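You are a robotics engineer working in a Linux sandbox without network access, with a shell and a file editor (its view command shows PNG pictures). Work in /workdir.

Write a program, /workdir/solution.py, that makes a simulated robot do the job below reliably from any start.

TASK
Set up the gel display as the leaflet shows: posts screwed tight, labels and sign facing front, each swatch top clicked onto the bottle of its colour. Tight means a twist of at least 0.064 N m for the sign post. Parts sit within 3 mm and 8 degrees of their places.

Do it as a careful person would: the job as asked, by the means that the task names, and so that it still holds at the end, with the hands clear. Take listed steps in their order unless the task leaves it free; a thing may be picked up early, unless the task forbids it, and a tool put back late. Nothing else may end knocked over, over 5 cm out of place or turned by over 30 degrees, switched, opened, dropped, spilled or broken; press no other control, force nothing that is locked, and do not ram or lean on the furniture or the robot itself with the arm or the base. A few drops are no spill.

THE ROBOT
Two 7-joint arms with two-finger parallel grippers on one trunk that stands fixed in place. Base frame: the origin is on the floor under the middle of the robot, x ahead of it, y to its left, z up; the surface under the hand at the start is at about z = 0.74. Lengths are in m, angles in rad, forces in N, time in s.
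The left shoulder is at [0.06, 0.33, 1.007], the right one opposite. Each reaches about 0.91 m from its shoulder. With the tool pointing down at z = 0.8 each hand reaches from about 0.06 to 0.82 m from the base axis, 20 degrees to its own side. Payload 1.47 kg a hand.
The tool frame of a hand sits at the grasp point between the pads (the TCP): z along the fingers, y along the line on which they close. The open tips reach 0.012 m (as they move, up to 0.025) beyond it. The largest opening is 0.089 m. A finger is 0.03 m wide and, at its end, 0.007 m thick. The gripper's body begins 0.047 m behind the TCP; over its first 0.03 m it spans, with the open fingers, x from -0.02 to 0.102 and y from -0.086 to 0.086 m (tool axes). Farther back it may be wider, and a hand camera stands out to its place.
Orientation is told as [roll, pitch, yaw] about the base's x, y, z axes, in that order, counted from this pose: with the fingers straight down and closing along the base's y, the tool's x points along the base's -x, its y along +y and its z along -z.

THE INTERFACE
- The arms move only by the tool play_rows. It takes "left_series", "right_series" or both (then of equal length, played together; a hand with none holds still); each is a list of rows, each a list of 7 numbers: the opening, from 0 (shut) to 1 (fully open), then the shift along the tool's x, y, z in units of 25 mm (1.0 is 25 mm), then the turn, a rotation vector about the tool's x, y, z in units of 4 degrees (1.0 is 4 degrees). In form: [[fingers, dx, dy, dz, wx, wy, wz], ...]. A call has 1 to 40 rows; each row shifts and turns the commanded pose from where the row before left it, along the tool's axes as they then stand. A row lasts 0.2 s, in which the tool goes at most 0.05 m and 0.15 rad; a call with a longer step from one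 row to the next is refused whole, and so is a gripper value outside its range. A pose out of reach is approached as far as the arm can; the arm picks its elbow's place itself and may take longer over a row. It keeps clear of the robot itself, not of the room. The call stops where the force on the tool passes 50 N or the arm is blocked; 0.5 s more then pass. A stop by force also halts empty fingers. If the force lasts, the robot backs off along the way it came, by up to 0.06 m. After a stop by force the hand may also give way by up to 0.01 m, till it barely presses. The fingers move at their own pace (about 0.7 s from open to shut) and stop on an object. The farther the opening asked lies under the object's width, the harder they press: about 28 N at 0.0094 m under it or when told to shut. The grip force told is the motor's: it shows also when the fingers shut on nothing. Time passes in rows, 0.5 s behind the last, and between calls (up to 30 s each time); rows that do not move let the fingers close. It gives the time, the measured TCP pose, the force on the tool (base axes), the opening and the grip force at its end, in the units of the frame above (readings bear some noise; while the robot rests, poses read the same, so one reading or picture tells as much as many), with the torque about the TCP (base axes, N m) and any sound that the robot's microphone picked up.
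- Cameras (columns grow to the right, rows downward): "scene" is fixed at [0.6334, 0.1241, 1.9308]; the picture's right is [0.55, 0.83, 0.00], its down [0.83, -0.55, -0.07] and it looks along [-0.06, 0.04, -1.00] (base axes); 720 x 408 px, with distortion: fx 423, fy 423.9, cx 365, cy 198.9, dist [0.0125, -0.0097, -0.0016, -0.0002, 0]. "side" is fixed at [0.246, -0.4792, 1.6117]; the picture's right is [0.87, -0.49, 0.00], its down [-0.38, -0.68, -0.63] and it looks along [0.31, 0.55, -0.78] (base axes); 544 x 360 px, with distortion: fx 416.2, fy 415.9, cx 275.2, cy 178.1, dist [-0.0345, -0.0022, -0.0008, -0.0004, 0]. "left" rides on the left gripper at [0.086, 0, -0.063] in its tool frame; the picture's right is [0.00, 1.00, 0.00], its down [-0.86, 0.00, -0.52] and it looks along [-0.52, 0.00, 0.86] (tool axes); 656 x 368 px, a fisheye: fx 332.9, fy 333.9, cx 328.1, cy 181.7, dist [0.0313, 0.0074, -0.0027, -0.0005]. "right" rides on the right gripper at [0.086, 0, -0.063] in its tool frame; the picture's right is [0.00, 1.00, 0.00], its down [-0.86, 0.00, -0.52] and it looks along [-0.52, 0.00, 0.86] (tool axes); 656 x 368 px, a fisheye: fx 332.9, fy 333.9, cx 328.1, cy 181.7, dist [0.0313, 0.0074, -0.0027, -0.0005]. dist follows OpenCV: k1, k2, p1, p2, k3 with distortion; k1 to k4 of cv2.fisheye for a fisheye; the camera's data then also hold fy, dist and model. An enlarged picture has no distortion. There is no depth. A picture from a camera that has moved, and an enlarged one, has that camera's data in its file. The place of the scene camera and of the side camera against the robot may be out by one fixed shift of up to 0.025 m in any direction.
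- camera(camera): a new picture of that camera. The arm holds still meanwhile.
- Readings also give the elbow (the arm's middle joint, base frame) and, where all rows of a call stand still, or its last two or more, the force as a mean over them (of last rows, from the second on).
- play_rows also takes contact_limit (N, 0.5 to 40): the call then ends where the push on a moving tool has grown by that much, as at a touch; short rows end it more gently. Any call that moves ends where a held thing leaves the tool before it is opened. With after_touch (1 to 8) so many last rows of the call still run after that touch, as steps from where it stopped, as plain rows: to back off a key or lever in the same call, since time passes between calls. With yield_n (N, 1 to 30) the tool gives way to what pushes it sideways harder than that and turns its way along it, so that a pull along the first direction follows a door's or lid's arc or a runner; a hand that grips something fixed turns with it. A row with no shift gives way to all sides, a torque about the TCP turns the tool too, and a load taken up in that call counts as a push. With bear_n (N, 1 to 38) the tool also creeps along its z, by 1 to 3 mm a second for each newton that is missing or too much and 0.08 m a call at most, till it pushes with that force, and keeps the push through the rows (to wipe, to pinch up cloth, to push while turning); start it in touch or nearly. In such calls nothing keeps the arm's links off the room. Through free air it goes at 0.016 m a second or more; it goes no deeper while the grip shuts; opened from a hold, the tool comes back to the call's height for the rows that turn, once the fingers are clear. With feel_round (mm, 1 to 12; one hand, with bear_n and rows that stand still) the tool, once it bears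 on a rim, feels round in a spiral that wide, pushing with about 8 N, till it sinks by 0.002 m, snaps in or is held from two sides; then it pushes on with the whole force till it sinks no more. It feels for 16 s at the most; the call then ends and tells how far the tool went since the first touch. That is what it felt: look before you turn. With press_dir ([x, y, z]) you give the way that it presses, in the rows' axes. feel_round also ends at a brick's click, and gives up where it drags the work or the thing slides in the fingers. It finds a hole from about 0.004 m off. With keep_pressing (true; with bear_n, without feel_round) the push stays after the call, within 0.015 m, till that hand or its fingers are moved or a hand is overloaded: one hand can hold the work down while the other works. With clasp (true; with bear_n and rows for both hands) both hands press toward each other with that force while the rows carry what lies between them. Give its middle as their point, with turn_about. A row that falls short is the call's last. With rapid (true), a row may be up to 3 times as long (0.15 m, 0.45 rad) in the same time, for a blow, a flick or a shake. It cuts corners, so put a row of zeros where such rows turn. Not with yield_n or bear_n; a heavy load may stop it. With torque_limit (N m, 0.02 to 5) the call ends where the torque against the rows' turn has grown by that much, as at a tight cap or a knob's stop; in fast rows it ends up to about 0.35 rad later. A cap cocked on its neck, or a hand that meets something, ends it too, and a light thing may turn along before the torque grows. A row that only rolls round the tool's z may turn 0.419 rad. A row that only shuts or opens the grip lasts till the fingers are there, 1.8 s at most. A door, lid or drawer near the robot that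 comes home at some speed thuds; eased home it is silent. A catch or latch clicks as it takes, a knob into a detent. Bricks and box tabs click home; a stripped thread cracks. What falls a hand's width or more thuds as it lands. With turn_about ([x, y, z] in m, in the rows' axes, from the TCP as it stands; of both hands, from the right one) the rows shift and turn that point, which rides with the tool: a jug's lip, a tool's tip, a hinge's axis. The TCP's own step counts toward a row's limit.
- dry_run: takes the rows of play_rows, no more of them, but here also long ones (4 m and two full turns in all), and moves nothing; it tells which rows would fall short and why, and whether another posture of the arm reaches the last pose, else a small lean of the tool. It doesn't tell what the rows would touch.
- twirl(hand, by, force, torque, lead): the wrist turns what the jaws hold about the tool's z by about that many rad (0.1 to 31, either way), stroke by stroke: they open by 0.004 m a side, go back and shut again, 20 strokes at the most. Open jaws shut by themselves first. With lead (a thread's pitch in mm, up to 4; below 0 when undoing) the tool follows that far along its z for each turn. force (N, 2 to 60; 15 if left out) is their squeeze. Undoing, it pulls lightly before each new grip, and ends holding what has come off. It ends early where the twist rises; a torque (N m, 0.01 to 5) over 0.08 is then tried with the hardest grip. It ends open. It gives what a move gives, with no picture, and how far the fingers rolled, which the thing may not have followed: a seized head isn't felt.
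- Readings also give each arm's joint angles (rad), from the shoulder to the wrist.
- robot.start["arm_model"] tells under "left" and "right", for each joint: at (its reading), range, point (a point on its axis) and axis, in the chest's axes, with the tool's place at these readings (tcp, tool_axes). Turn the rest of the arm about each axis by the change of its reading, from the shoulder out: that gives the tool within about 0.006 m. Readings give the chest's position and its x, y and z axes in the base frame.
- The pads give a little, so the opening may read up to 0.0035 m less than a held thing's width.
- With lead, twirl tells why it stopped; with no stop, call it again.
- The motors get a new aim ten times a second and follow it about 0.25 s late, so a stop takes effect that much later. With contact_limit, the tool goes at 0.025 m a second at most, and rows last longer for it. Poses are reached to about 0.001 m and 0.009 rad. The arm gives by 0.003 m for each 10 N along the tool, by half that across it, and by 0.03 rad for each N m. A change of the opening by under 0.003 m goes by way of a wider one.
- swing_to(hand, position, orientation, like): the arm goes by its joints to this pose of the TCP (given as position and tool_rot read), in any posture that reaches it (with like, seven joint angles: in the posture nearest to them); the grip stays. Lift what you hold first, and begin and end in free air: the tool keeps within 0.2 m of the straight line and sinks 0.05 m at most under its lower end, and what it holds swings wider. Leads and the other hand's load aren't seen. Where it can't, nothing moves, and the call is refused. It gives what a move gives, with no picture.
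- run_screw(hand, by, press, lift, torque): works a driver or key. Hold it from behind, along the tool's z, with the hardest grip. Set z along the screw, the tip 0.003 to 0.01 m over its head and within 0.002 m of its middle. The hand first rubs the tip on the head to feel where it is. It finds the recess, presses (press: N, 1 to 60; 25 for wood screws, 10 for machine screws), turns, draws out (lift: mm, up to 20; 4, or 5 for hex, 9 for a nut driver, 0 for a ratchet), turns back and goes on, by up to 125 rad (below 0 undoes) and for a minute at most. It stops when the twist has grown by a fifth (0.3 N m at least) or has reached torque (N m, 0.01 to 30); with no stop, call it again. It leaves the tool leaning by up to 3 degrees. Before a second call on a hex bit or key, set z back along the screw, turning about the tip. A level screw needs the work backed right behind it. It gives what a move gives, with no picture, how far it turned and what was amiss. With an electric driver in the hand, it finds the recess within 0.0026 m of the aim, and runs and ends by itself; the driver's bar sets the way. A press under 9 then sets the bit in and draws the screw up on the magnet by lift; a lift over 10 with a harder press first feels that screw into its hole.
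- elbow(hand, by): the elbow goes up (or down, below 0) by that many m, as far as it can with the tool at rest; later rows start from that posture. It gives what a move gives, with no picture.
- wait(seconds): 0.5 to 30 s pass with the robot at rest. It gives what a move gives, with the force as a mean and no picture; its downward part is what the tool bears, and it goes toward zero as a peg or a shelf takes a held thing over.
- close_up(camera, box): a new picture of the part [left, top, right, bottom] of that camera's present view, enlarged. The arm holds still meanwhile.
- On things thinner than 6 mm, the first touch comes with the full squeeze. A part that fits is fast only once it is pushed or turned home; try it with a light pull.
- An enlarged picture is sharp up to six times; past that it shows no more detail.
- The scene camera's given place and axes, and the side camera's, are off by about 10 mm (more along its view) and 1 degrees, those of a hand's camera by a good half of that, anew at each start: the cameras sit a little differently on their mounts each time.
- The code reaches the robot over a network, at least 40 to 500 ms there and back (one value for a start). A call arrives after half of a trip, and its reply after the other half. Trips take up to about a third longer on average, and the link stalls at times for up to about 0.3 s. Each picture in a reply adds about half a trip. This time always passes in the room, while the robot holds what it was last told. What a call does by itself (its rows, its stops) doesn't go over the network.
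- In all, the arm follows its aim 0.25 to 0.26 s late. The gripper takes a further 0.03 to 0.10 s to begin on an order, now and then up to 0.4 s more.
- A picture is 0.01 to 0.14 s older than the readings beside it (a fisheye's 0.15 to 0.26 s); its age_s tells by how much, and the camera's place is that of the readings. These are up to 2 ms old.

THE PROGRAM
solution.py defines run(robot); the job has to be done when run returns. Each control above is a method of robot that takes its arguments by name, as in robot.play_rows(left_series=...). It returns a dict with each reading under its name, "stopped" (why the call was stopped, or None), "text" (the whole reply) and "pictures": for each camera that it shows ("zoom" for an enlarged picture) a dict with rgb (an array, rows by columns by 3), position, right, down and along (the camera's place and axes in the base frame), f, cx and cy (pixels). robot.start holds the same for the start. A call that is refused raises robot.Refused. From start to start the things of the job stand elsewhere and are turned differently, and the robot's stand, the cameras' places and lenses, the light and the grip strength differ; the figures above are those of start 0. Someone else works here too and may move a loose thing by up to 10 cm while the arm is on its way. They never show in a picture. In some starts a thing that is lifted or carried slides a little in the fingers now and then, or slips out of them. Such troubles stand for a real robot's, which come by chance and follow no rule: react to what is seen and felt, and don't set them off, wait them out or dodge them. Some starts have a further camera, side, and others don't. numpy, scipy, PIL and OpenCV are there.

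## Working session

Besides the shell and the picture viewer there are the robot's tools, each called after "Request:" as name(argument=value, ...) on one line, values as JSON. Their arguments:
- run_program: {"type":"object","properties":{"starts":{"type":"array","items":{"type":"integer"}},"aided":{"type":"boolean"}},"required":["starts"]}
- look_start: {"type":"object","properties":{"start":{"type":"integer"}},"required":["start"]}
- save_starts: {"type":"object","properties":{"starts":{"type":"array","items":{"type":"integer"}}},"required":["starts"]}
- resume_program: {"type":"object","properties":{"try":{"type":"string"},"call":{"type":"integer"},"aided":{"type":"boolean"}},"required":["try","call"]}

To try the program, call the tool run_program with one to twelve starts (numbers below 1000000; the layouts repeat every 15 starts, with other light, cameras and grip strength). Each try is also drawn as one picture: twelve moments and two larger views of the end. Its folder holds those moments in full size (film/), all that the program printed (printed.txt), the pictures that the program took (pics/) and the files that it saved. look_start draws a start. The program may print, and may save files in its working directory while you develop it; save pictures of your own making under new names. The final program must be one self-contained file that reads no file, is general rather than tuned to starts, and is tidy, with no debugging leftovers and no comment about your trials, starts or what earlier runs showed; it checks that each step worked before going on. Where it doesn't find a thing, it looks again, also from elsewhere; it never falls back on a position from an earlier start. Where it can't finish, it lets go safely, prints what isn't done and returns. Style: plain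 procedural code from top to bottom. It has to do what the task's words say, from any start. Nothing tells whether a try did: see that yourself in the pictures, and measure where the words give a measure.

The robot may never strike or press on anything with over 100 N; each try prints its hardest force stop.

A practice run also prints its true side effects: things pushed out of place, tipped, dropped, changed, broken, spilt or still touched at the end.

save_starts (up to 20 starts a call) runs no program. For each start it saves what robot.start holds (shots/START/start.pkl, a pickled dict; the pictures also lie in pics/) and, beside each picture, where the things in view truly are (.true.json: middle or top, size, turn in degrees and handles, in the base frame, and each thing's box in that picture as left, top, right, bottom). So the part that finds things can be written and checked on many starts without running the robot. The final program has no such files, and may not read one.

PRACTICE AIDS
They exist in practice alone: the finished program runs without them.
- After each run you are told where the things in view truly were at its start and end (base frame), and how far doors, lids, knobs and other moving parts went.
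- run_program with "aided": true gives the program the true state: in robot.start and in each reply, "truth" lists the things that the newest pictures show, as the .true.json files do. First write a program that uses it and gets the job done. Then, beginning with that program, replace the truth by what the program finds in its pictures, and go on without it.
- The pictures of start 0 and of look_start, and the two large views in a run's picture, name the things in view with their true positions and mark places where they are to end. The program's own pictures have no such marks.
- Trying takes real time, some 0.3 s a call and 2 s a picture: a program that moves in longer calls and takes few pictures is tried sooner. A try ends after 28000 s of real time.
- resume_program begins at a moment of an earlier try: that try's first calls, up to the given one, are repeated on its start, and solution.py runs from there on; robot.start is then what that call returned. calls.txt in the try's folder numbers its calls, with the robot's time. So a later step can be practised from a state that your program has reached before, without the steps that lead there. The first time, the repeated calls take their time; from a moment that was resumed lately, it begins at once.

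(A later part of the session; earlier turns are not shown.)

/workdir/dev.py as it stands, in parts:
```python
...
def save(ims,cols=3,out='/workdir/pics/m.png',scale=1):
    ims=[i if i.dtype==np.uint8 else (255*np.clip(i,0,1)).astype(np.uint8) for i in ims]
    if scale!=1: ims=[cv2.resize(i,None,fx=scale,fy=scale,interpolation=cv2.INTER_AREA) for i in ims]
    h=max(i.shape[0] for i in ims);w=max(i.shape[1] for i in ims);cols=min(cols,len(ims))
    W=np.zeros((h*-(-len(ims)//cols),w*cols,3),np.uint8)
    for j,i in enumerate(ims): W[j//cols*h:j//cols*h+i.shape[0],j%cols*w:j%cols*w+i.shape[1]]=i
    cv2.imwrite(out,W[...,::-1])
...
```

Request:
run_program(starts=[212,213,214,215,216,217,218,219,220,221,222,223])

```text
start 212: the program ran to its end; ended at 1837 s after 588 calls; force stops 0; side effects: none; picture: runs/037_start212/film.png
truly, at the start (base frame, m): display plinth middle [0.576, 0.031, 0.757], turned -16.0 degrees; display sign middle [0.799, -0.321, 0.777], turned -95.0 degrees; display riser middle [0.882, 0.39, 0.761], turned 151.0 degrees; red gel bottle middle [0.697, 0.377, 0.776], turned -65.0 degrees; orange gel bottle middle [0.552, 0.199, 0.776], turned -118.0 degrees; yellow gel bottle middle [0.774, 0.19, 0.776], turned 42.0 degrees; green gel bottle middle [0.618, 0.44, 0.776], turned -133.0 degrees; teal gel bottle middle [0.634, 0.277, 0.776], turned -78.0 degrees; blue gel bottle middle [0.703, 0.265, 0.776], turned -88.0 degrees; purple gel bottle middle [0.515, 0.258, 0.776], turned -147.0 degrees; pink gel bottle middle [0.639, 0.354, 0.776], turned -118.0 degrees; sign post middle [0.747, -0.271, 0.829], turned -95.0 degrees; sign post middle [0.739, -0.361, 0.829], turned -95.0 degrees; red swatch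 top middle [0.528, -0.292, 0.758], turned -168.0 degrees; orange swatch top middle [0.595, -0.273, 0.758], turned -84.0 degrees; yellow swatch top middle [0.659, -0.142, 0.758], turned -88.0 degrees
truly, at the end (base frame, m): display plinth middle [0.465, 0.03, 0.757], turned -14.0 degrees; display sign middle [0.48, 0.09, 0.94], turned -14.0 degrees; display riser middle [0.469, 0.047, 0.783], turned -14.0 degrees; red gel bottle middle [0.378, 0.071, 0.832], turned -14.0 degrees; orange gel bottle middle [0.439, 0.054, 0.832], turned -14.0 degrees; yellow gel bottle middle [0.499, 0.039, 0.832], turned -14.0 degrees; green gel bottle middle [0.559, 0.026, 0.832], turned -14.0 degrees; teal gel bottle middle [0.364, 0.008, 0.79], turned -14.0 degrees; blue gel bottle middle [0.424, -0.008, 0.79], turned -14.0 degrees; purple gel bottle middle [0.484, -0.023, 0.79], turned -14.0 degrees; pink gel bottle middle [0.543, -0.038, 0.79], turned -14.0 degrees; sign post middle [0.586, 0.063, 0.842], turned -62.0 degrees; sign post middle [0.373, 0.116, 0.842], turned -19.0 degrees; red swatch top middle [0.378, 0.071, 0.876], turned -16.0 degrees; orange swatch top middle [0.439, 0.054, 0.876], turned -11.0 degrees; yellow swatch top middle [0.499, 0.039, 0.876], turned -14.0 degrees
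The display is set up.

start 213: the program ran to its end; ended at 2023 s after 654 calls; force stops 0; side effects: none; picture: runs/037_start213/film.png
truly, at the start (base frame, m): display plinth middle [0.598, -0.017, 0.757], turned -22.0 degrees; display sign middle [0.784, -0.295, 0.777], turned -86.0 degrees; display riser middle [0.869, 0.248, 0.761], turned 15.0 degrees; red gel bottle middle [0.671, 0.324, 0.776], turned -94.0 degrees; orange gel bottle middle [0.5, 0.239, 0.776], turned -69.0 degrees; yellow gel bottle middle [0.704, 0.162, 0.776], turned -63.0 degrees; green gel bottle middle [0.742, 0.368, 0.776], turned -112.0 degrees; teal gel bottle middle [0.646, 0.14, 0.776], turned -101.0 degrees; blue gel bottle middle [0.65, 0.246, 0.776], turned -97.0 degrees; purple gel bottle middle [0.576, 0.313, 0.776], turned -102.0 degrees; pink gel bottle middle [0.654, 0.406, 0.776], turned -120.0 degrees; sign post middle [0.725, -0.254, 0.829], turned -86.0 degrees; sign post middle [0.731, -0.344, 0.829], turned -86.0 degrees; red swatch top middle [0.52, -0.313, 0.758], turned -117.0 degrees; orange swatch top middle [0.551, -0.377, 0.758], turned -27.0 degrees; yellow swatch top middle [0.549, -0.185, 0.758], turned -58.0 degrees
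truly, at the end (base frame, m): display plinth middle [0.498, -0.013, 0.757], turned -22.0 degrees; display sign middle [0.521, 0.043, 0.94], turned -22.0 degrees; display riser middle [0.504, 0.003, 0.783], turned -22.0 degrees; red gel bottle middle [0.418, 0.038, 0.832], turned -22.0 degrees; orange gel bottle middle [0.474, 0.015, 0.832], turned -22.0 degrees; yellow gel bottle middle [0.532, -0.008, 0.832], turned -22.0 degrees; green gel bottle middle [0.59, -0.032, 0.832], turned -22.0 degrees; teal gel bottle middle [0.395, -0.02, 0.79], turned -22.0 degrees; blue gel bottle middle [0.452, -0.044, 0.79], turned -22.0 degrees; purple gel bottle middle [0.51, -0.067, 0.79], turned -22.0 degrees; pink gel bottle middle [0.566, -0.09, 0.79], turned -21.0 degrees; sign post middle [0.623, 0.002, 0.842], turned -60.0 degrees; sign post middle [0.419, 0.085, 0.842], turned -15.0 degrees; red swatch top middle [0.418, 0.038, 0.876], turned -23.0 degrees; orange swatch top middle [0.474, 0.015, 0.876], turned -23.0 degrees; yellow swatch top middle [0.532, -0.008, 0.876], turned -23.0 degrees
Setback: the left hand was stopped: stopped in row 9 (left hand): the held thing left the tool; the
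The display is set up.

start 214: the program ran to its end; ended at 1902 s after 606 calls; force stops 0; side effects: none; picture: runs/037_start214/film.png
truly, at the start (base frame, m): display plinth middle [0.502, 0.064, 0.757], turned -169.0 degrees; display sign middle [0.806, -0.108, 0.777], turned -96.0 degrees; display riser middle [0.903, 0.511, 0.761], turned 127.0 degrees; red gel bottle middle [0.731, 0.468, 0.776], turned -102.0 degrees; orange gel bottle middle [0.479, 0.309, 0.776], turned -142.0 degrees; yellow gel bottle middle [0.818, 0.19, 0.776], turned -50.0 degrees; green gel bottle middle [0.511, 0.511, 0.776], turned -122.0 degrees; teal gel bottle middle [0.561, 0.332, 0.776], turned 168.0 degrees; blue gel bottle middle [0.684, 0.324, 0.776], turned -120.0 degrees; purple gel bottle middle [0.566, 0.392, 0.776], turned -81.0 degrees; pink gel bottle middle [0.565, 0.45, 0.776], turned -89.0 degrees; sign post middle [0.755, -0.057, 0.829], turned -96.0 degrees; sign post middle [0.746, -0.147, 0.829], turned -96.0 degrees; red swatch top middle [0.542, -0.231, 0.758], turned -157.0 degrees; orange swatch top middle [0.727, -0.281, 0.758], turned -75.0 degrees; yellow swatch top middle [0.69, -0.063, 0.758], turned -91.0 degrees
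truly, at the end (base frame, m): display plinth middle [0.466, 0.034, 0.757], turned -168.0 degrees; display sign middle [0.479, -0.025, 0.94], turned -168.0 degrees; display riser middle [0.47, 0.016, 0.783], turned 12.0 degrees; red gel bottle middle [0.56, 0.035, 0.832], turned -168.0 degrees; orange gel bottle middle [0.5, 0.022, 0.832], turned -168.0 degrees; yellow gel bottle middle [0.439, 0.009, 0.832], turned -168.0 degrees; green gel bottle middle [0.379, -0.004, 0.832], turned -169.0 degrees; teal gel bottle middle [0.547, 0.098, 0.79], turned -167.0 degrees; blue gel bottle middle [0.487, 0.085, 0.79], turned -167.0 degrees; purple gel bottle middle [0.426, 0.073, 0.79], turned -168.0 degrees; pink gel bottle middle [0.365, 0.06, 0.79], turned -168.0 degrees; sign post middle [0.371, -0.049, 0.842], turned -77.0 degrees; sign post middle [0.586, -0.002, 0.842], turned -84.0 degrees; red swatch top middle [0.56, 0.035, 0.876], turned -168.0 degrees; orange swatch top middle [0.5, 0.022, 0.876], turned -166.0 degrees; yellow swatch top middle [0.439, 0.009, 0.876], turned -166.0 degrees
The display is set up.

start 215: the program ran to its end; ended at 1693 s after 579 calls; force stops 0; side effects: none; picture: runs/037_start215/film.png
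truly, at the start (base frame, m): display plinth middle [0.658, 0.062, 0.757], turned -170.0 degrees; display sign middle [0.818, -0.32, 0.777], turned -90.0 degrees; display riser middle [0.857, 0.375, 0.761], turned -84.0 degrees; red gel bottle middle [0.716, 0.377, 0.776], turned -88.0 degrees; orange gel bottle middle [0.555, 0.273, 0.776], turned -106.0 degrees; yellow gel bottle middle [0.713, 0.195, 0.776], turned -80.0 degrees; green gel bottle middle [0.55, 0.45, 0.776], turned -95.0 degrees; teal gel bottle middle [0.563, 0.219, 0.776], turned -101.0 degrees; blue gel bottle middle [0.765, 0.207, 0.776], turned -75.0 degrees; purple gel bottle middle [0.638, 0.412, 0.776], turned -38.0 degrees; pink gel bottle middle [0.773, 0.391, 0.776], turned -83.0 degrees; sign post middle [0.763, -0.274, 0.829], turned -90.0 degrees; sign post middle [0.762, -0.364, 0.829], turned -90.0 degrees; red swatch top middle [0.524, -0.162, 0.758], turned -91.0 degrees; orange swatch top middle [0.64, -0.278, 0.758], turned -129.0 degrees; yellow swatch top middle [0.716, -0.103, 0.758], turned -120.0 degrees
truly, at the end (base frame, m): display plinth middle [0.49, 0.022, 0.757], turned 180.0 degrees; display sign middle [0.489, -0.039, 0.94], turned -180.0 degrees; display riser middle [0.49, 0.004, 0.783], turned -180.0 degrees; red gel bottle middle [0.584, 0.004, 0.832], turned -180.0 degrees; orange gel bottle middle [0.52, 0.004, 0.832], turned -179.0 degrees; yellow gel bottle middle [0.459, 0.003, 0.832], turned -180.0 degrees; green gel bottle middle [0.397, 0.003, 0.832], turned 180.0 degrees; teal gel bottle middle [0.583, 0.067, 0.79], turned -180.0 degrees; blue gel bottle middle [0.521, 0.068, 0.79], turned -180.0 degrees; purple gel bottle middle [0.458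, 0.067, 0.79], turned 179.0 degrees; pink gel bottle middle [0.397, 0.067, 0.79], turned -180.0 degrees; sign post middle [0.379, -0.039, 0.842], turned -45.0 degrees; sign post middle [0.599, -0.04, 0.842], turned -37.0 degrees; red swatch top middle [0.584, 0.004, 0.876], turned 179.0 degrees; orange swatch top middle [0.52, 0.004, 0.876], turned -180.0 degrees; yellow swatch top middle [0.459, 0.003, 0.876], turned 178.0 degrees
The display is set up.

start 216: the program ran to its end; ended at 1714 s after 559 calls; force stops 0; side effects: none; picture: runs/037_start216/film.png
truly, at the start (base frame, m): display plinth middle [0.616, 0.059, 0.757], turned -3.0 degrees; display sign middle [0.827, -0.197, 0.777], turned -80.0 degrees; display riser middle [0.782, 0.348, 0.761], turned -96.0 degrees; red gel bottle middle [0.694, 0.389, 0.776], turned -64.0 degrees; orange gel bottle middle [0.591, 0.289, 0.776], turned 167.0 degrees; yellow gel bottle middle [0.681, 0.238, 0.776], turned -94.0 degrees; green gel bottle middle [0.705, 0.505, 0.776], turned 69.0 degrees; teal gel bottle middle [0.625, 0.214, 0.776], turned -72.0 degrees; blue gel bottle middle [0.702, 0.299, 0.776], turned -122.0 degrees; purple gel bottle middle [0.53, 0.341, 0.776], turned -61.0 degrees; pink gel bottle middle [0.616, 0.413, 0.776], turned 46.0 degrees; sign post middle [0.764, -0.162, 0.829], turned -80.0 degrees; sign post middle [0.779, -0.25, 0.829], turned -80.0 degrees; red swatch top middle [0.515, -0.249, 0.758], turned -85.0 degrees; orange swatch top middle [0.588, -0.38, 0.758], turned -91.0 degrees; yellow swatch top middle [0.636, -0.058, 0.758], turned -176.0 degrees
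truly, at the end (base frame, m): display plinth middle [0.492, -0.016, 0.757], turned 24.0 degrees; display sign middle [0.467, 0.039, 0.94], turned 24.0 degrees; display riser middle [0.484, -0.001, 0.783], turned -156.0 degrees; red gel bottle middle [0.398, -0.039, 0.832], turned 25.0 degrees; orange gel bottle middle [0.455, -0.014, 0.832], turned 24.0 degrees; yellow gel bottle middle [0.512, 0.012, 0.832], turned 24.0 degrees; green gel bottle middle [0.568, 0.037, 0.832], turned 24.0 degrees; teal gel bottle middle [0.426, -0.096, 0.79], turned 24.0 degrees; blue gel bottle middle [0.483, -0.071, 0.79], turned 25.0 degrees; purple gel bottle middle [0.539, -0.045, 0.79], turned 24.0 degrees; pink gel bottle middle [0.595, -0.02, 0.79], turned 25.0 degrees; sign post middle [0.567, 0.084, 0.842], turned -50.0 degrees; sign post middle [0.366, -0.006, 0.842], turned -53.0 degrees; red swatch top middle [0.398, -0.039, 0.876], turned 23.0 degrees; orange swatch top middle [0.455, -0.014, 0.876], turned 25.0 degrees; yellow swatch top middle [0.512, 0.012, 0.876], turned 24.0 degrees
The display is set up.

start 217: the program ran to its end; ended at 1770 s after 583 calls; force stops 0; side effects: none; picture: runs/037_start217/film.png
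truly, at the start (base frame, m): display plinth middle [0.533, 0.041, 0.757], turned 85.0 degrees; display sign middle [0.814, -0.228, 0.777], turned -92.0 degrees; display riser middle [0.799, 0.145, 0.761], turned 80.0 degrees; red gel bottle middle [0.555, 0.303, 0.776], turned -74.0 degrees; orange gel bottle middle [0.635, 0.291, 0.776], turned -118.0 degrees; yellow gel bottle middle [0.688, 0.111, 0.776], turned -54.0 degrees; green gel bottle middle [0.624, 0.453, 0.776], turned -99.0 degrees; teal gel bottle middle [0.608, 0.23, 0.776], turned -52.0 degrees; blue gel bottle middle [0.709, 0.258, 0.776], turned -108.0 degrees; purple gel bottle middle [0.555, 0.408, 0.776], turned 73.0 degrees; pink gel bottle middle [0.698, 0.371, 0.776], turned -168.0 degrees; sign post middle [0.759, -0.181, 0.829], turned -92.0 degrees; sign post middle [0.757, -0.271, 0.829], turned -92.0 degrees; red swatch top middle [0.508, -0.176, 0.758], turned -125.0 degrees; orange swatch top middle [0.693, -0.369, 0.758], turned -68.0 degrees; yellow swatch top middle [0.703, -0.091, 0.758], turned -91.0 degrees
truly, at the end (base frame, m): display plinth middle [0.497, 0.022, 0.757], turned 99.0 degrees; display sign middle [0.436, 0.013, 0.94], turned 99.0 degrees; display riser middle [0.479, 0.02, 0.783], turned -82.0 degrees; red gel bottle middle [0.492, -0.072, 0.832], turned 99.0 degrees; orange gel bottle middle [0.483, -0.012, 0.832], turned 98.0 degrees; yellow gel bottle middle [0.474, 0.05, 0.832], turned 99.0 degrees; green gel bottle middle [0.464, 0.112, 0.832], turned 98.0 degrees; teal gel bottle middle [0.557, -0.063, 0.79], turned 99.0 degrees; blue gel bottle middle [0.548, -0.003, 0.79], turned 98.0 degrees; purple gel bottle middle [0.538, 0.059, 0.79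], turned 98.0 degrees; pink gel bottle middle [0.53, 0.12, 0.79], turned 99.0 degrees; sign post middle [0.421, 0.122, 0.842], turned -33.0 degrees; sign post middle [0.453, -0.096, 0.842], turned -78.0 degrees; red swatch top middle [0.492, -0.072, 0.876], turned 97.0 degrees; orange swatch top middle [0.483, -0.012, 0.876], turned 99.0 degrees; yellow swatch top middle [0.474, 0.05, 0.876], turned 99.0 degrees
The display is set up.

start 218: the program ran to its end; ended at 1823 s after 610 calls; force stops 0; side effects: none; picture: runs/037_start218/film.png
truly, at the start (base frame, m): display plinth middle [0.664, -0.119, 0.757], turned -7.0 degrees; display sign middle [0.794, -0.427, 0.777], turned -100.0 degrees; display riser middle [0.907, 0.277, 0.761], turned -12.0 degrees; red gel bottle middle [0.792, 0.163, 0.776], turned -81.0 degrees; orange gel bottle middle [0.514, 0.155, 0.776], turned -97.0 degrees; yellow gel bottle middle [0.774, 0.11, 0.776], turned -72.0 degrees; green gel bottle middle [0.505, 0.249, 0.776], turned -39.0 degrees; teal gel bottle middle [0.662, 0.133, 0.776], turned -124.0 degrees; blue gel bottle middle [0.709, 0.069, 0.776], turned -135.0 degrees; purple gel bottle middle [0.633, 0.284, 0.776], turned -124.0 degrees; pink gel bottle middle [0.711, 0.346, 0.776], turned 82.0 degrees; sign post middle [0.747, -0.373, 0.829], turned -100.0 degrees; sign post middle [0.732, -0.462, 0.829], turned -100.0 degrees; red swatch top middle [0.487, -0.335, 0.758], turned -97.0 degrees; orange swatch top middle [0.668, -0.45, 0.758], turned -93.0 degrees; yellow swatch top middle [0.667, -0.265, 0.758], turned -99.0 degrees
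truly, at the end (base frame, m): display plinth middle [0.499, -0.013, 0.757], turned -10.0 degrees; display sign middle [0.51, 0.046, 0.94], turned -10.0 degrees; display riser middle [0.502, 0.005, 0.783], turned 169.0 degrees; red gel bottle middle [0.41, 0.022, 0.832], turned -10.0 degrees; orange gel bottle middle [0.471, 0.01, 0.832], turned -11.0 degrees; yellow gel bottle middle [0.531, -0.001, 0.832], turned -10.0 degrees; green gel bottle middle [0.593, -0.014, 0.832], turned -11.0 degrees; teal gel bottle middle [0.398, -0.041, 0.79], turned -10.0 degrees; blue gel bottle middle [0.459, -0.053, 0.79], turned -11.0 degrees; purple gel bottle middle [0.521, -0.065, 0.79], turned -11.0 degrees; pink gel bottle middle [0.582, -0.076, 0.79], turned -11.0 degrees; sign post middle [0.618, 0.027, 0.842], turned -64.0 degrees; sign post middle [0.401, 0.067, 0.842], turned -13.0 degrees; red swatch top middle [0.41, 0.022, 0.876], turned -12.0 degrees; orange swatch top middle [0.471, 0.01, 0.876], turned -12.0 degrees; yellow swatch top middle [0.531, -0.001, 0.876], turned -11.0 degrees
The display is set up.

start 219: the program ran to its end; ended at 1749 s after 562 calls; force stops 0; side effects: none; picture: runs/037_start219/film.png
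truly, at the start (base frame, m): display plinth middle [0.556, 0.031, 0.757], turned -5.0 degrees; display sign middle [0.801, -0.329, 0.777], turned -102.0 degrees; display riser middle [0.859, 0.427, 0.761], turned -81.0 degrees; red gel bottle middle [0.712, 0.351, 0.776], turned -77.0 degrees; orange gel bottle middle [0.528, 0.292, 0.776], turned -142.0 degrees; yellow gel bottle middle [0.759, 0.132, 0.776], turned -116.0 degrees; green gel bottle middle [0.512, 0.421, 0.776], turned -122.0 degrees; teal gel bottle middle [0.612, 0.26, 0.776], turned -47.0 degrees; blue gel bottle middle [0.734, 0.294, 0.776], turned -109.0 degrees; purple gel bottle middle [0.586, 0.358, 0.776], turned -125.0 degrees; pink gel bottle middle [0.585, 0.42, 0.776], turned -72.0 degrees; sign post middle [0.756, -0.273, 0.829], turned -102.0 degrees; sign post middle [0.737, -0.361, 0.829], turned -102.0 degrees; red swatch top middle [0.571, -0.277, 0.758], turned -66.0 degrees; orange swatch top middle [0.647, -0.368, 0.758], turned 22.0 degrees; yellow swatch top middle [0.723, -0.129, 0.758], turned -102.0 degrees
truly, at the end (base frame, m): display plinth middle [0.466, 0.005, 0.757], turned -7.0 degrees; display sign middle [0.474, 0.065, 0.94], turned -7.0 degrees; display riser middle [0.469, 0.023, 0.783], turned -7.0 degrees; red gel bottle middle [0.377, 0.033, 0.832], turned -7.0 degrees; orange gel bottle middle [0.438, 0.027, 0.832], turned -7.0 degrees; yellow gel bottle middle [0.5, 0.019, 0.832], turned -7.0 degrees; green gel bottle middle [0.561, 0.011, 0.832], turned -8.0 degrees; teal gel bottle middle [0.368, -0.029, 0.79], turned -7.0 degrees; blue gel bottle middle [0.43, -0.037, 0.79], turned -7.0 degrees; purple gel bottle middle [0.491, -0.044, 0.79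], turned -7.0 degrees; pink gel bottle middle [0.553, -0.052, 0.79], turned -7.0 degrees; sign post middle [0.583, 0.052, 0.842], turned -58.0 degrees; sign post middle [0.365, 0.079, 0.842], turned -58.0 degrees; red swatch top middle [0.377, 0.033, 0.876], turned -7.0 degrees; orange swatch top middle [0.438, 0.027, 0.876], turned -6.0 degrees; yellow swatch top middle [0.5, 0.019, 0.876], turned -4.0 degrees
The display is set up.

start 220: the program ran to its end; ended at 2102 s after 686 calls; force stops 0; side effects: none; picture: runs/037_start220/film.png
truly, at the start (base frame, m): display plinth middle [0.499, 0.145, 0.757], turned -22.0 degrees; display sign middle [0.819, -0.136, 0.777], turned -84.0 degrees; display riser middle [0.858, 0.525, 0.761], turned 27.0 degrees; red gel bottle middle [0.768, 0.374, 0.776], turned -46.0 degrees; orange gel bottle middle [0.534, 0.386, 0.776], turned -39.0 degrees; yellow gel bottle middle [0.685, 0.304, 0.776], turned 80.0 degrees; green gel bottle middle [0.559, 0.52, 0.776], turned -123.0 degrees; teal gel bottle middle [0.6, 0.31, 0.776], turned -70.0 degrees; blue gel bottle middle [0.664, 0.368, 0.776], turned -113.0 degrees; purple gel bottle middle [0.498, 0.456, 0.776], turned -74.0 degrees; pink gel bottle middle [0.576, 0.459, 0.776], turned -124.0 degrees; sign post middle [0.759, -0.097, 0.829], turned -84.0 degrees; sign post middle [0.768, -0.187, 0.829], turned -84.0 degrees; red swatch top middle [0.487, -0.139, 0.758], turned -108.0 degrees; orange swatch top middle [0.704, -0.263, 0.758], turned -96.0 degrees; yellow swatch top middle [0.556, -0.089, 0.758], turned -103.0 degrees
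truly, at the end (base frame, m): display plinth middle [0.429, 0.062, 0.757], turned -54.0 degrees; display sign middle [0.479, 0.097, 0.94], turned -54.0 degrees; display riser middle [0.444, 0.072, 0.783], turned -54.0 degrees; red gel bottle middle [0.389, 0.149, 0.832], turned -54.0 degrees; orange gel bottle middle [0.425, 0.097, 0.832], turned -55.0 degrees; yellow gel bottle middle [0.461, 0.047, 0.832], turned -54.0 degrees; green gel bottle middle [0.498, -0.004, 0.832], turned -55.0 degrees; teal gel bottle middle [0.337, 0.109, 0.79], turned -54.0 degrees; blue gel bottle middle [0.373, 0.059, 0.79], turned -54.0 degrees; purple gel bottle middle [0.41, 0.009, 0.79], turned -54.0 degrees; pink gel bottle middle [0.446, -0.041, 0.79], turned -54.0 degrees; sign post middle [0.543, 0.008, 0.842], turned -48.0 degrees; sign post middle [0.414, 0.187, 0.842], turned -46.0 degrees; red swatch top middle [0.389, 0.149, 0.876], turned -56.0 degrees; orange swatch top middle [0.425, 0.097, 0.876], turned -53.0 degrees; yellow swatch top middle [0.461, 0.047, 0.876], turned -55.0 degrees
Setback: the left hand was stopped: stopped in row 7 (left hand): the held thing left the tool; the
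Setback: the red top has moved
The display is set up.

start 221: the program ran to its end; ended at 1954 s after 648 calls; force stops 0; side effects: none; picture: runs/037_start221/film.png
truly, at the start (base frame, m): display plinth middle [0.633, 0.15, 0.757], turned 90.0 degrees; display sign middle [0.805, -0.195, 0.777], turned -95.0 degrees; display riser middle [0.792, 0.54, 0.761], turned 82.0 degrees; red gel bottle middle [0.687, 0.441, 0.776], turned 47.0 degrees; orange gel bottle middle [0.468, 0.341, 0.776], turned -93.0 degrees; yellow gel bottle middle [0.75, 0.235, 0.776], turned -77.0 degrees; green gel bottle middle [0.538, 0.499, 0.776], turned -64.0 degrees; teal gel bottle middle [0.477, 0.262, 0.776], turned -82.0 degrees; blue gel bottle middle [0.582, 0.333, 0.776], turned -98.0 degrees; purple gel bottle middle [0.612, 0.442, 0.776], turned 95.0 degrees; pink gel bottle middle [0.58, 0.55, 0.776], turned -93.0 degrees; sign post middle [0.753, -0.146, 0.829], turned -95.0 degrees; sign post middle [0.746, -0.235, 0.829], turned -95.0 degrees; red swatch top middle [0.544, -0.095, 0.758], turned 128.0 degrees; orange swatch top middle [0.557, -0.211, 0.758], turned -69.0 degrees; yellow swatch top middle [0.752, 0.0, 0.758], turned -99.0 degrees
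truly, at the end (base frame, m): display plinth middle [0.434, 0.014, 0.757], turned 64.0 degrees; display sign middle [0.381, 0.042, 0.94], turned 64.0 degrees; display riser middle [0.419, 0.022, 0.783], turned -116.0 degrees; red gel bottle middle [0.378, -0.061, 0.832], turned 64.0 degrees; orange gel bottle middle [0.405, -0.006, 0.832], turned 63.0 degrees; yellow gel bottle middle [0.433, 0.049, 0.832], turned 63.0 degrees; green gel bottle middle [0.459, 0.106, 0.832], turned 63.0 degrees; teal gel bottle middle [0.434, -0.09, 0.79], turned 63.0 degrees; blue gel bottle middle [0.461, -0.034, 0.79], turned 63.0 degrees; purple gel bottle middle [0.489, 0.023, 0.79], turned 64.0 degrees; pink gel bottle middle [0.517, 0.078, 0.79], turned 64.0 degrees; sign post middle [0.429, 0.14, 0.842], turned -71.0 degrees; sign post middle [0.331, -0.057, 0.842], turned -79.0 degrees; red swatch top middle [0.378, -0.061, 0.876], turned 65.0 degrees; orange swatch top middle [0.405, -0.006, 0.876], turned 65.0 degrees; yellow swatch top middle [0.433, 0.049, 0.876], turned 64.0 degrees
Setback: the teal top is not where it was seen
The display is set up.

start 222: the program ran to its end; ended at 1711 s after 595 calls; force stops 0; side effects: none; picture: runs/037_start222/film.png
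truly, at the start (base frame, m): display plinth middle [0.517, 0.016, 0.757], turned -6.0 degrees; display sign middle [0.797, -0.217, 0.777], turned -91.0 degrees; display riser middle [0.769, 0.326, 0.761], turned -83.0 degrees; red gel bottle middle [0.68, 0.373, 0.776], turned 64.0 degrees; orange gel bottle middle [0.498, 0.242, 0.776], turned 146.0 degrees; yellow gel bottle middle [0.817, 0.146, 0.776], turned -50.0 degrees; green gel bottle middle [0.608, 0.467, 0.776], turned -57.0 degrees; teal gel bottle middle [0.639, 0.202, 0.776], turned -62.0 degrees; blue gel bottle middle [0.613, 0.274, 0.776], turned -94.0 degrees; purple gel bottle middle [0.676, 0.265, 0.776], turned -80.0 degrees; pink gel bottle middle [0.619, 0.387, 0.776], turned -79.0 degrees; sign post middle [0.741, -0.171, 0.829], turned -91.0 degrees; sign post middle [0.74, -0.261, 0.829], turned -91.0 degrees; red swatch top middle [0.492, -0.289, 0.758], turned -84.0 degrees; orange swatch top middle [0.665, -0.397, 0.758], turned -60.0 degrees; yellow swatch top middle [0.639, -0.115, 0.758], turned -81.0 degrees
truly, at the end (base frame, m): display plinth middle [0.469, 0.008, 0.757], turned -5.0 degrees; display sign middle [0.474, 0.068, 0.94], turned -5.0 degrees; display riser middle [0.471, 0.025, 0.783], turned -5.0 degrees; red gel bottle middle [0.378, 0.032, 0.832], turned -3.0 degrees; orange gel bottle middle [0.44, 0.027, 0.832], turned -5.0 degrees; yellow gel bottle middle [0.501, 0.023, 0.832], turned -5.0 degrees; green gel bottle middle [0.563, 0.017, 0.832], turned -5.0 degrees; teal gel bottle middle [0.372, -0.03, 0.79], turned -5.0 degrees; blue gel bottle middle [0.434, -0.036, 0.79], turned -5.0 degrees; purple gel bottle middle [0.496, -0.041, 0.79], turned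 -5.0 degrees; pink gel bottle middle [0.558, -0.046, 0.79], turned -4.0 degrees; sign post middle [0.584, 0.06, 0.842], turned -43.0 degrees; sign post middle [0.364, 0.077, 0.842], turned -45.0 degrees; red swatch top middle [0.378, 0.032, 0.876], turned -6.0 degrees; orange swatch top middle [0.44, 0.027, 0.876], turned -3.0 degrees; yellow swatch top middle [0.501, 0.023, 0.876], turned -5.0 degrees
Setback: the red top has moved
The display is set up.

start 223: the program ran to its end; ended at 2259 s after 710 calls; force stops 0; side effects: none; picture: runs/037_start223/film.png
truly, at the start (base frame, m): display plinth middle [0.491, 0.022, 0.757], turned -172.0 degrees; display sign middle [0.795, -0.212, 0.777], turned -91.0 degrees; display riser middle [0.905, 0.254, 0.761], turned -1.0 degrees; red gel bottle middle [0.747, 0.378, 0.776], turned -72.0 degrees; orange gel bottle middle [0.528, 0.246, 0.776], turned -92.0 degrees; yellow gel bottle middle [0.705, 0.085, 0.776], turned 97.0 degrees; green gel bottle middle [0.548, 0.451, 0.776], turned 26.0 degrees; teal gel bottle middle [0.686, 0.186, 0.776], turned -65.0 degrees; blue gel bottle middle [0.697, 0.253, 0.776], turned -67.0 degrees; purple gel bottle middle [0.589, 0.312, 0.776], turned -95.0 degrees; pink gel bottle middle [0.581, 0.382, 0.776], turned -74.0 degrees; sign post middle [0.74, -0.166, 0.829], turned -91.0 degrees; sign post middle [0.739, -0.256, 0.829], turned -91.0 degrees; red swatch top middle [0.517, -0.264, 0.758], turned 30.0 degrees; orange swatch top middle [0.753, -0.388, 0.758], turned -74.0 degrees; yellow swatch top middle [0.623, -0.113, 0.758], turned -163.0 degrees
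truly, at the end (base frame, m): display plinth middle [0.491, 0.022, 0.757], turned -172.0 degrees; display sign middle [0.5, -0.037, 0.94], turned -172.0 degrees; display riser middle [0.494, 0.004, 0.783], turned 9.0 degrees; red gel bottle middle [0.585, 0.019, 0.832], turned -171.0 degrees; orange gel bottle middle [0.525, 0.008, 0.832], turned -171.0 degrees; yellow gel bottle middle [0.463, -0.001, 0.832], turned -171.0 degrees; green gel bottle middle [0.401, -0.01, 0.832], turned -172.0 degrees; teal gel bottle middle [0.577, 0.082, 0.79], turned -172.0 degrees; blue gel bottle middle [0.515, 0.072, 0.79], turned -173.0 degrees; purple gel bottle middle [0.453, 0.063, 0.79], turned -172.0 degrees; pink gel bottle middle [0.392, 0.053, 0.79], turned -172.0 degrees; sign post middle [0.391, -0.054, 0.842], turned -76.0 degrees; sign post middle [0.609, -0.022, 0.842], turned -83.0 degrees; red swatch top middle [0.585, 0.019, 0.876], turned -172.0 degrees; orange swatch top middle [0.525, 0.008, 0.876], turned -174.0 degrees; yellow swatch top middle [0.463, -0.001, 0.876], turned -171.0 degrees
Setback: the left hand was stopped: stopped in row 10 (left hand): the held thing left the tool; th
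Setback: the left hand was stopped: stopped in row 8 (left hand): the held thing left the tool; the
The display is set up.
```

```bash
cd /workdir && ls runs/037_start212 runs/037_start212/film; ls runs/037_start212/pics | tail -4; python3 - <<'EOF'
import glob
from PIL import Image, ImageDraw
for part,(a,b) in enumerate(((212,218),(218,224))):
    M=Image.new('RGB',(1800,1100),'white')
    for k,s in enumerate(range(a,b)):
        f=sorted(glob.glob(f'runs/037_start{s}/pics/*.png'))[-1]
        im=Image.open(f).convert('RGB');im.thumbnail((600,545));ImageDraw.Draw(im).text((5,5),str(s),fill='red')
        M.paste(im,(600*(k%3),550*(k//3)))
    M.save(f'/tmp/end{part}.png')
EOF
```

```text
runs/037_start212:
calls.txt
film
film.png
pics
printed.txt
solution.py

runs/037_start212/film:
00_0s.png
01_81s.png
02_114s.png
03_199s.png
04_272s.png
05_437s.png
06_585s.png
07_825s.png
08_1022s.png
09_1404s.png
10_1642s.png
11_1837s.png
631_zoom.json
631_zoom.png
634_zoom.json
634_zoom.png
```

View /tmp/end0.png

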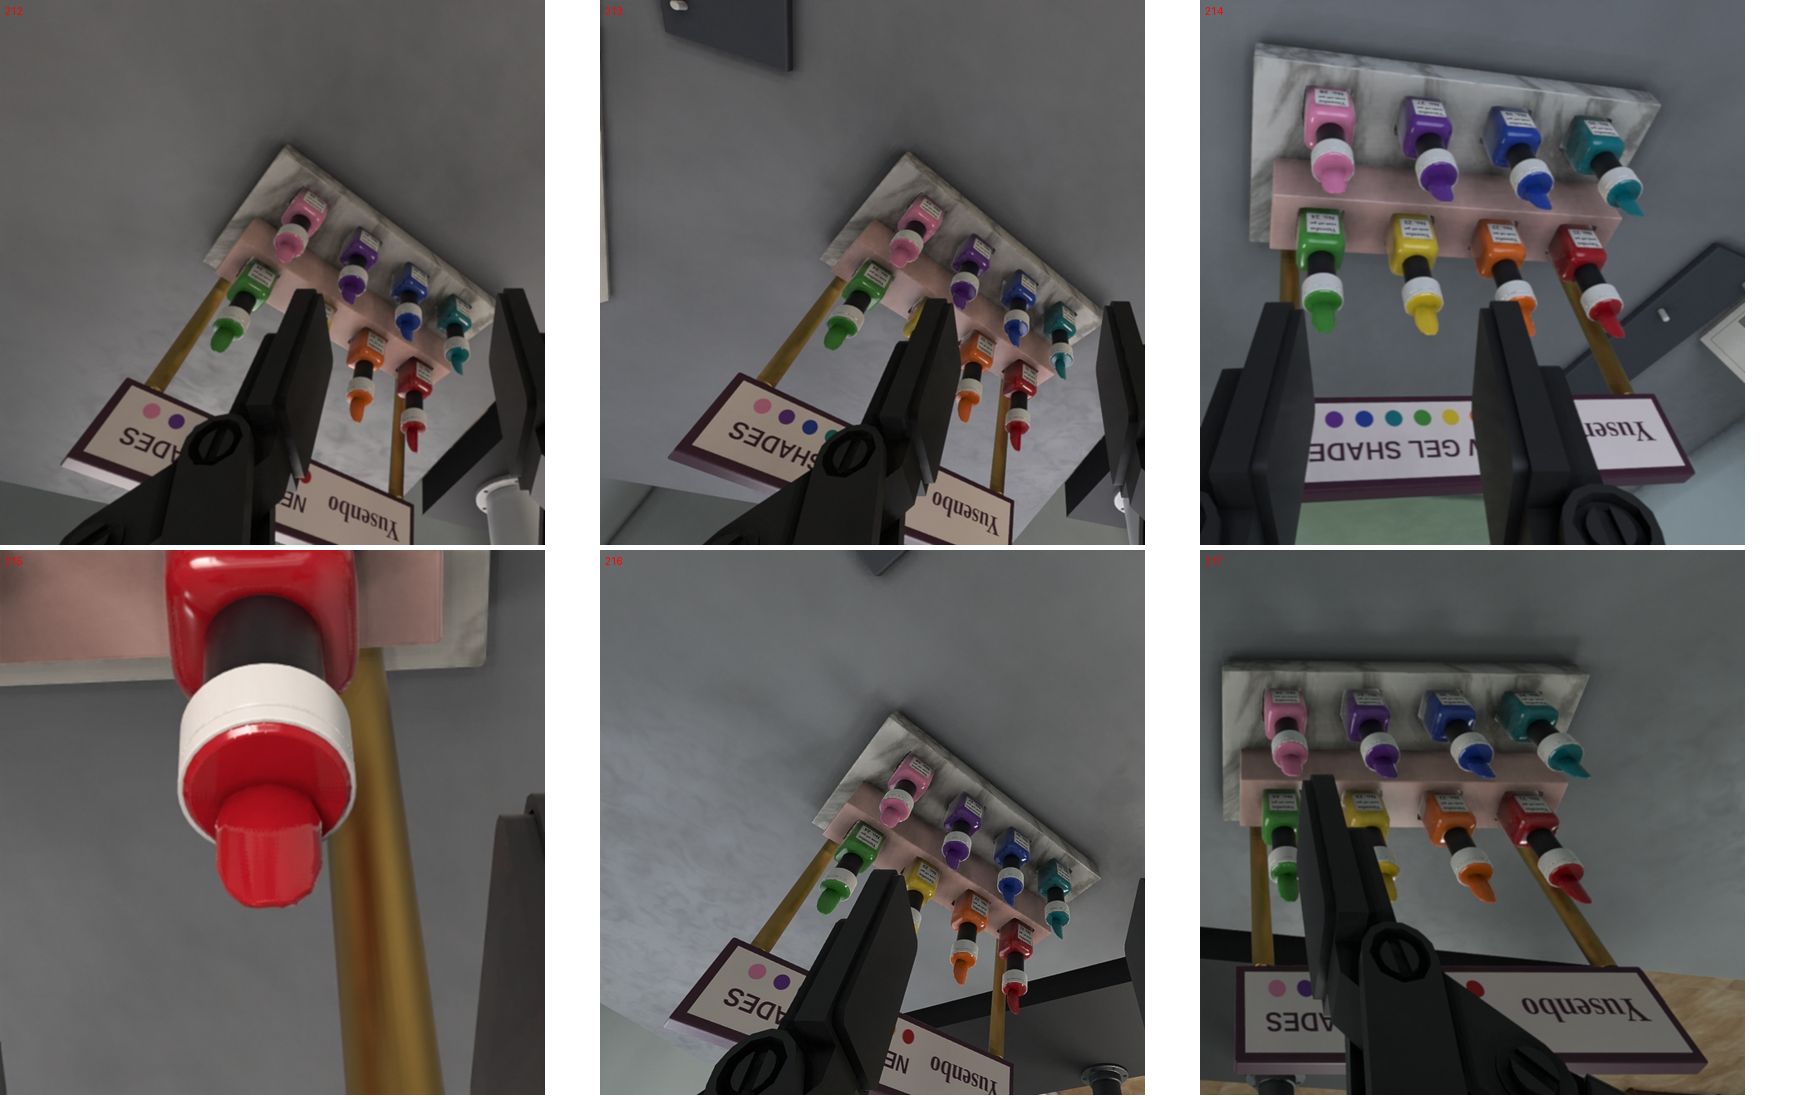

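View /tmp/end1.png

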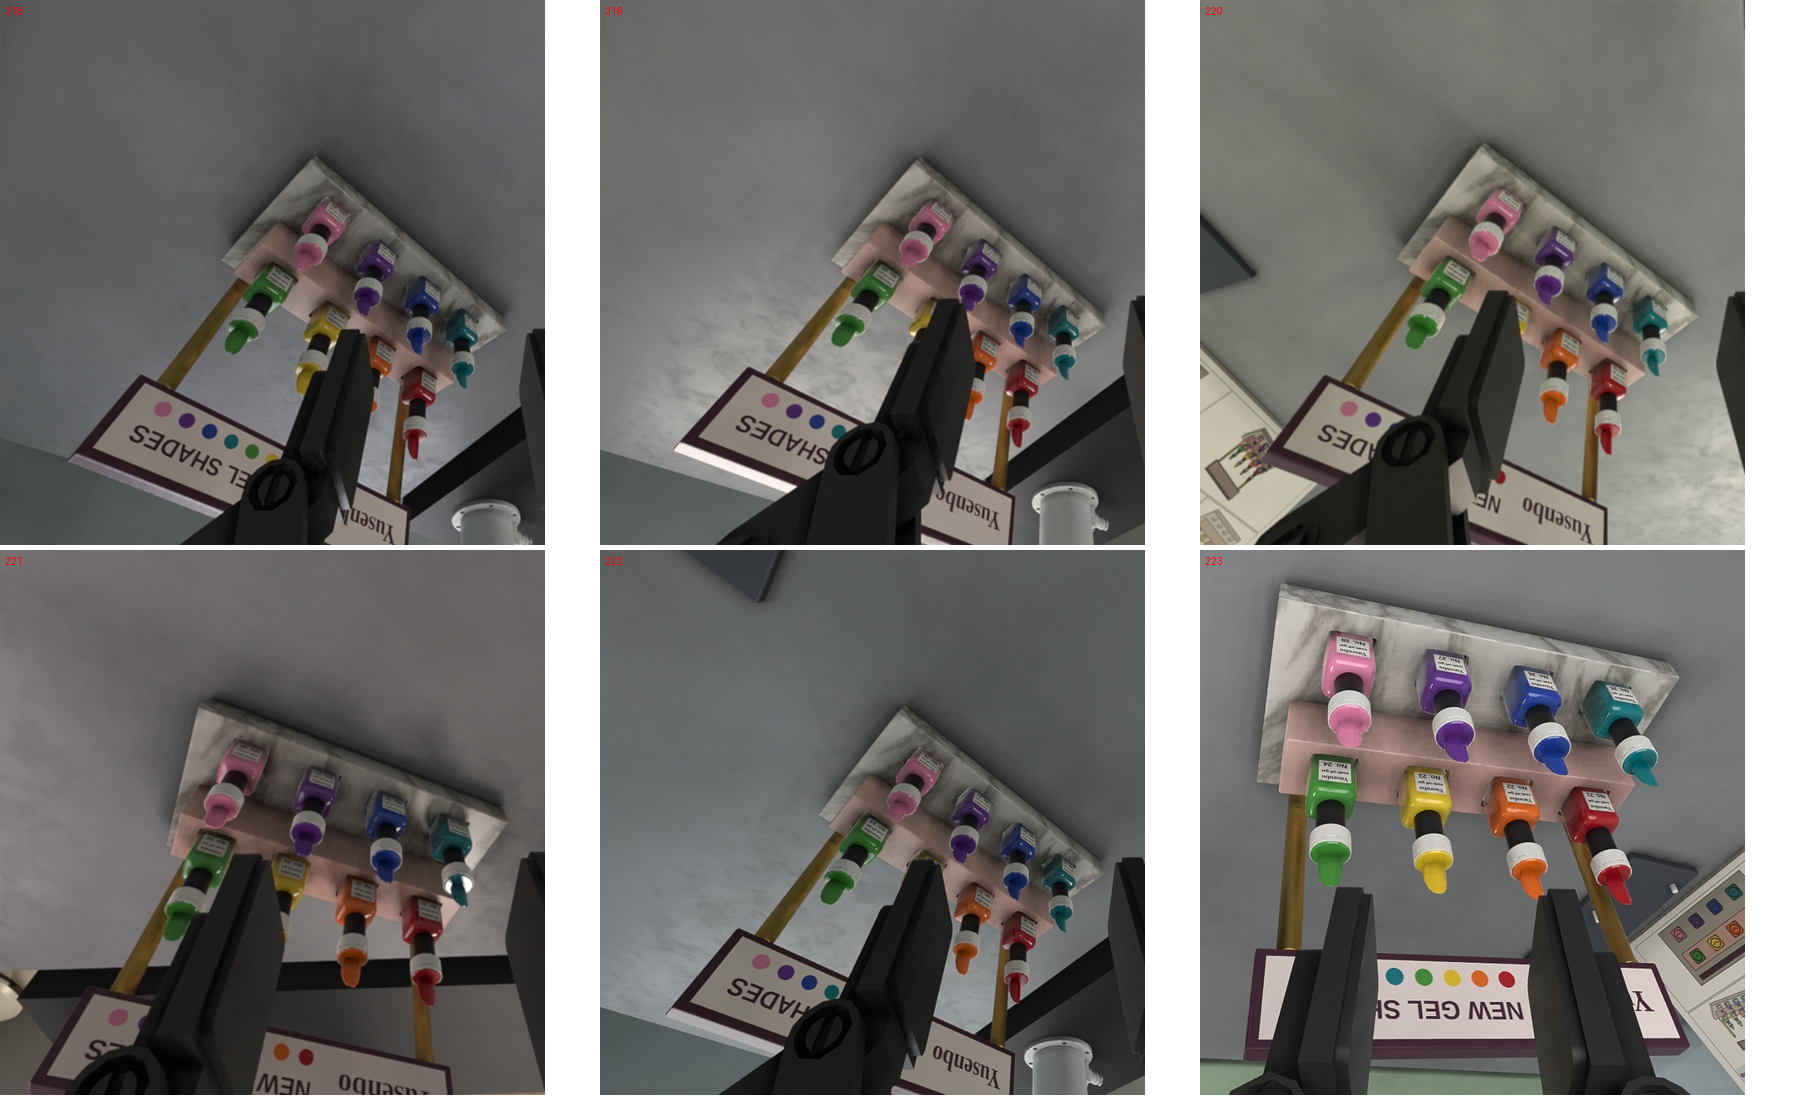

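```bash
cd /workdir && head -c 1500 runs/037_start215/calls.txt; echo; grep -n "twirl" runs/037_start215/calls.txt | cut -c1-400; grep -c -i "click\|snap" runs/037_start2*/calls.txt; tail -22 runs/037_start215/calls.txt | cut -c1-150; ls runs/037_start215/pics | tail -12
```

```text
1 4.0 s swing_to
2 7.6 s swing_to
3 8.7 s wait
4 9.8 s play_rows
5 10.9 s wait
6 12.1 s play_rows
7 12.1 s close_up
8 12.2 s close_up
9 12.4 s close_up
10 12.5 s close_up
11 28.6 s play_rows
12 28.7 s close_up
13 62.0 s play_rows
14 62.8 s play_rows
15 62.8 s close_up
16 67.2 s play_rows
17 67.2 s close_up
18 73.7 s play_rows
19 73.7 s close_up
20 80.8 s play_rows
21 80.9 s close_up
22 86.7 s play_rows
23 86.8 s close_up
24 97.3 s play_rows
25 99.2 s play_rows
26 108.0 s play_rows
27 108.9 s play_rows
28 109.0 s close_up
29 114.1 s play_rows
30 114.1 s close_up
31 121.6 s play_rows
32 121.7 s close_up
33 128.8 s play_rows
34 128.8 s close_up
35 132.9 s play_rows
36 133.0 s close_up
37 143.3 s play_rows
38 144.7 s play_rows
39 144.7 s close_up
40 144.8 s close_up
41 144.9 s close_up
42 145.1 s close_up
43 166.0 s play_rows
44 174.7 s play_rows
45 176.0 s play_rows
46 176.1 s close_up
47 179.6 s play_rows
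48 181.1 s play_rows
49 186.9 s play_rows
50 188.9 s play_rows
51 190.7 s play_rows
52 199.3 s play_rows
53 200.7 s play_rows
54 200.7 s close_up
55 200.8 s close_up
56 200.9 s close_up
57 201.0 s close_up
58 208.2 s play_rows
59 208.2 s close_up
60 213.4 s play_rows
61 213.5 s close_up
62 215.4 s elbow
63 220.0 s play_rows
64 220.1 s close_up
65 243.4 s play_rows
66 244.6 s play_rows
67 246.3 s elbow
68 255.0 s play_rows
69 255.8 s play_rows
70 255.8 s close_up
71 262.4 s play_rows
72 262.4 s close_up
73 267.6 s play_rows
74 272.4 s play_rows
75 272.5 s close_up
76 276.2 s pl
101:101 392.2 s twirl
102:102 411.0 s twirl
138:138 574.8 s twirl
runs/037_start212/calls.txt:0
runs/037_start213/calls.txt:0
runs/037_start214/calls.txt:0
runs/037_start215/calls.txt:0
runs/037_start216/calls.txt:0
runs/037_start217/calls.txt:0
runs/037_start218/calls.txt:0
runs/037_start219/calls.txt:0
runs/037_start220/calls.txt:0
runs/037_start221/calls.txt:0
runs/037_start222/calls.txt:0
runs/037_start223/calls.txt:0
558 1634.8 s play_rows
559 1636.5 s play_rows
560 1638.3 s play_rows
561 1638.4 s close_up
562 1640.1 s play_rows
563 1642.4 s play_rows
564 1644.8 s elbow
565 1653.0 s play_rows
566 1653.1 s close_up
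567 1659.5 s play_rows
568 1660.9 s elbow
569 1668.9 s play_rows
570 1669.0 s close_up
571 1673.5 s play_rows
572 1673.5 s close_up
573 1678.9 s play_rows
574 1679.0 s close_up
575 1680.9 s wait
576 1682.3 s play_rows
577 1683.3 s wait
578 1684.5 s play_rows
579 1692.8 s play_rows
603_zoom.json
603_zoom.png
610_zoom.json
610_zoom.png
615_zoom.json
615_zoom.png
619_zoom.json
619_zoom.png
621_zoom.json
621_zoom.png
623_zoom.json
623_zoom.png
```

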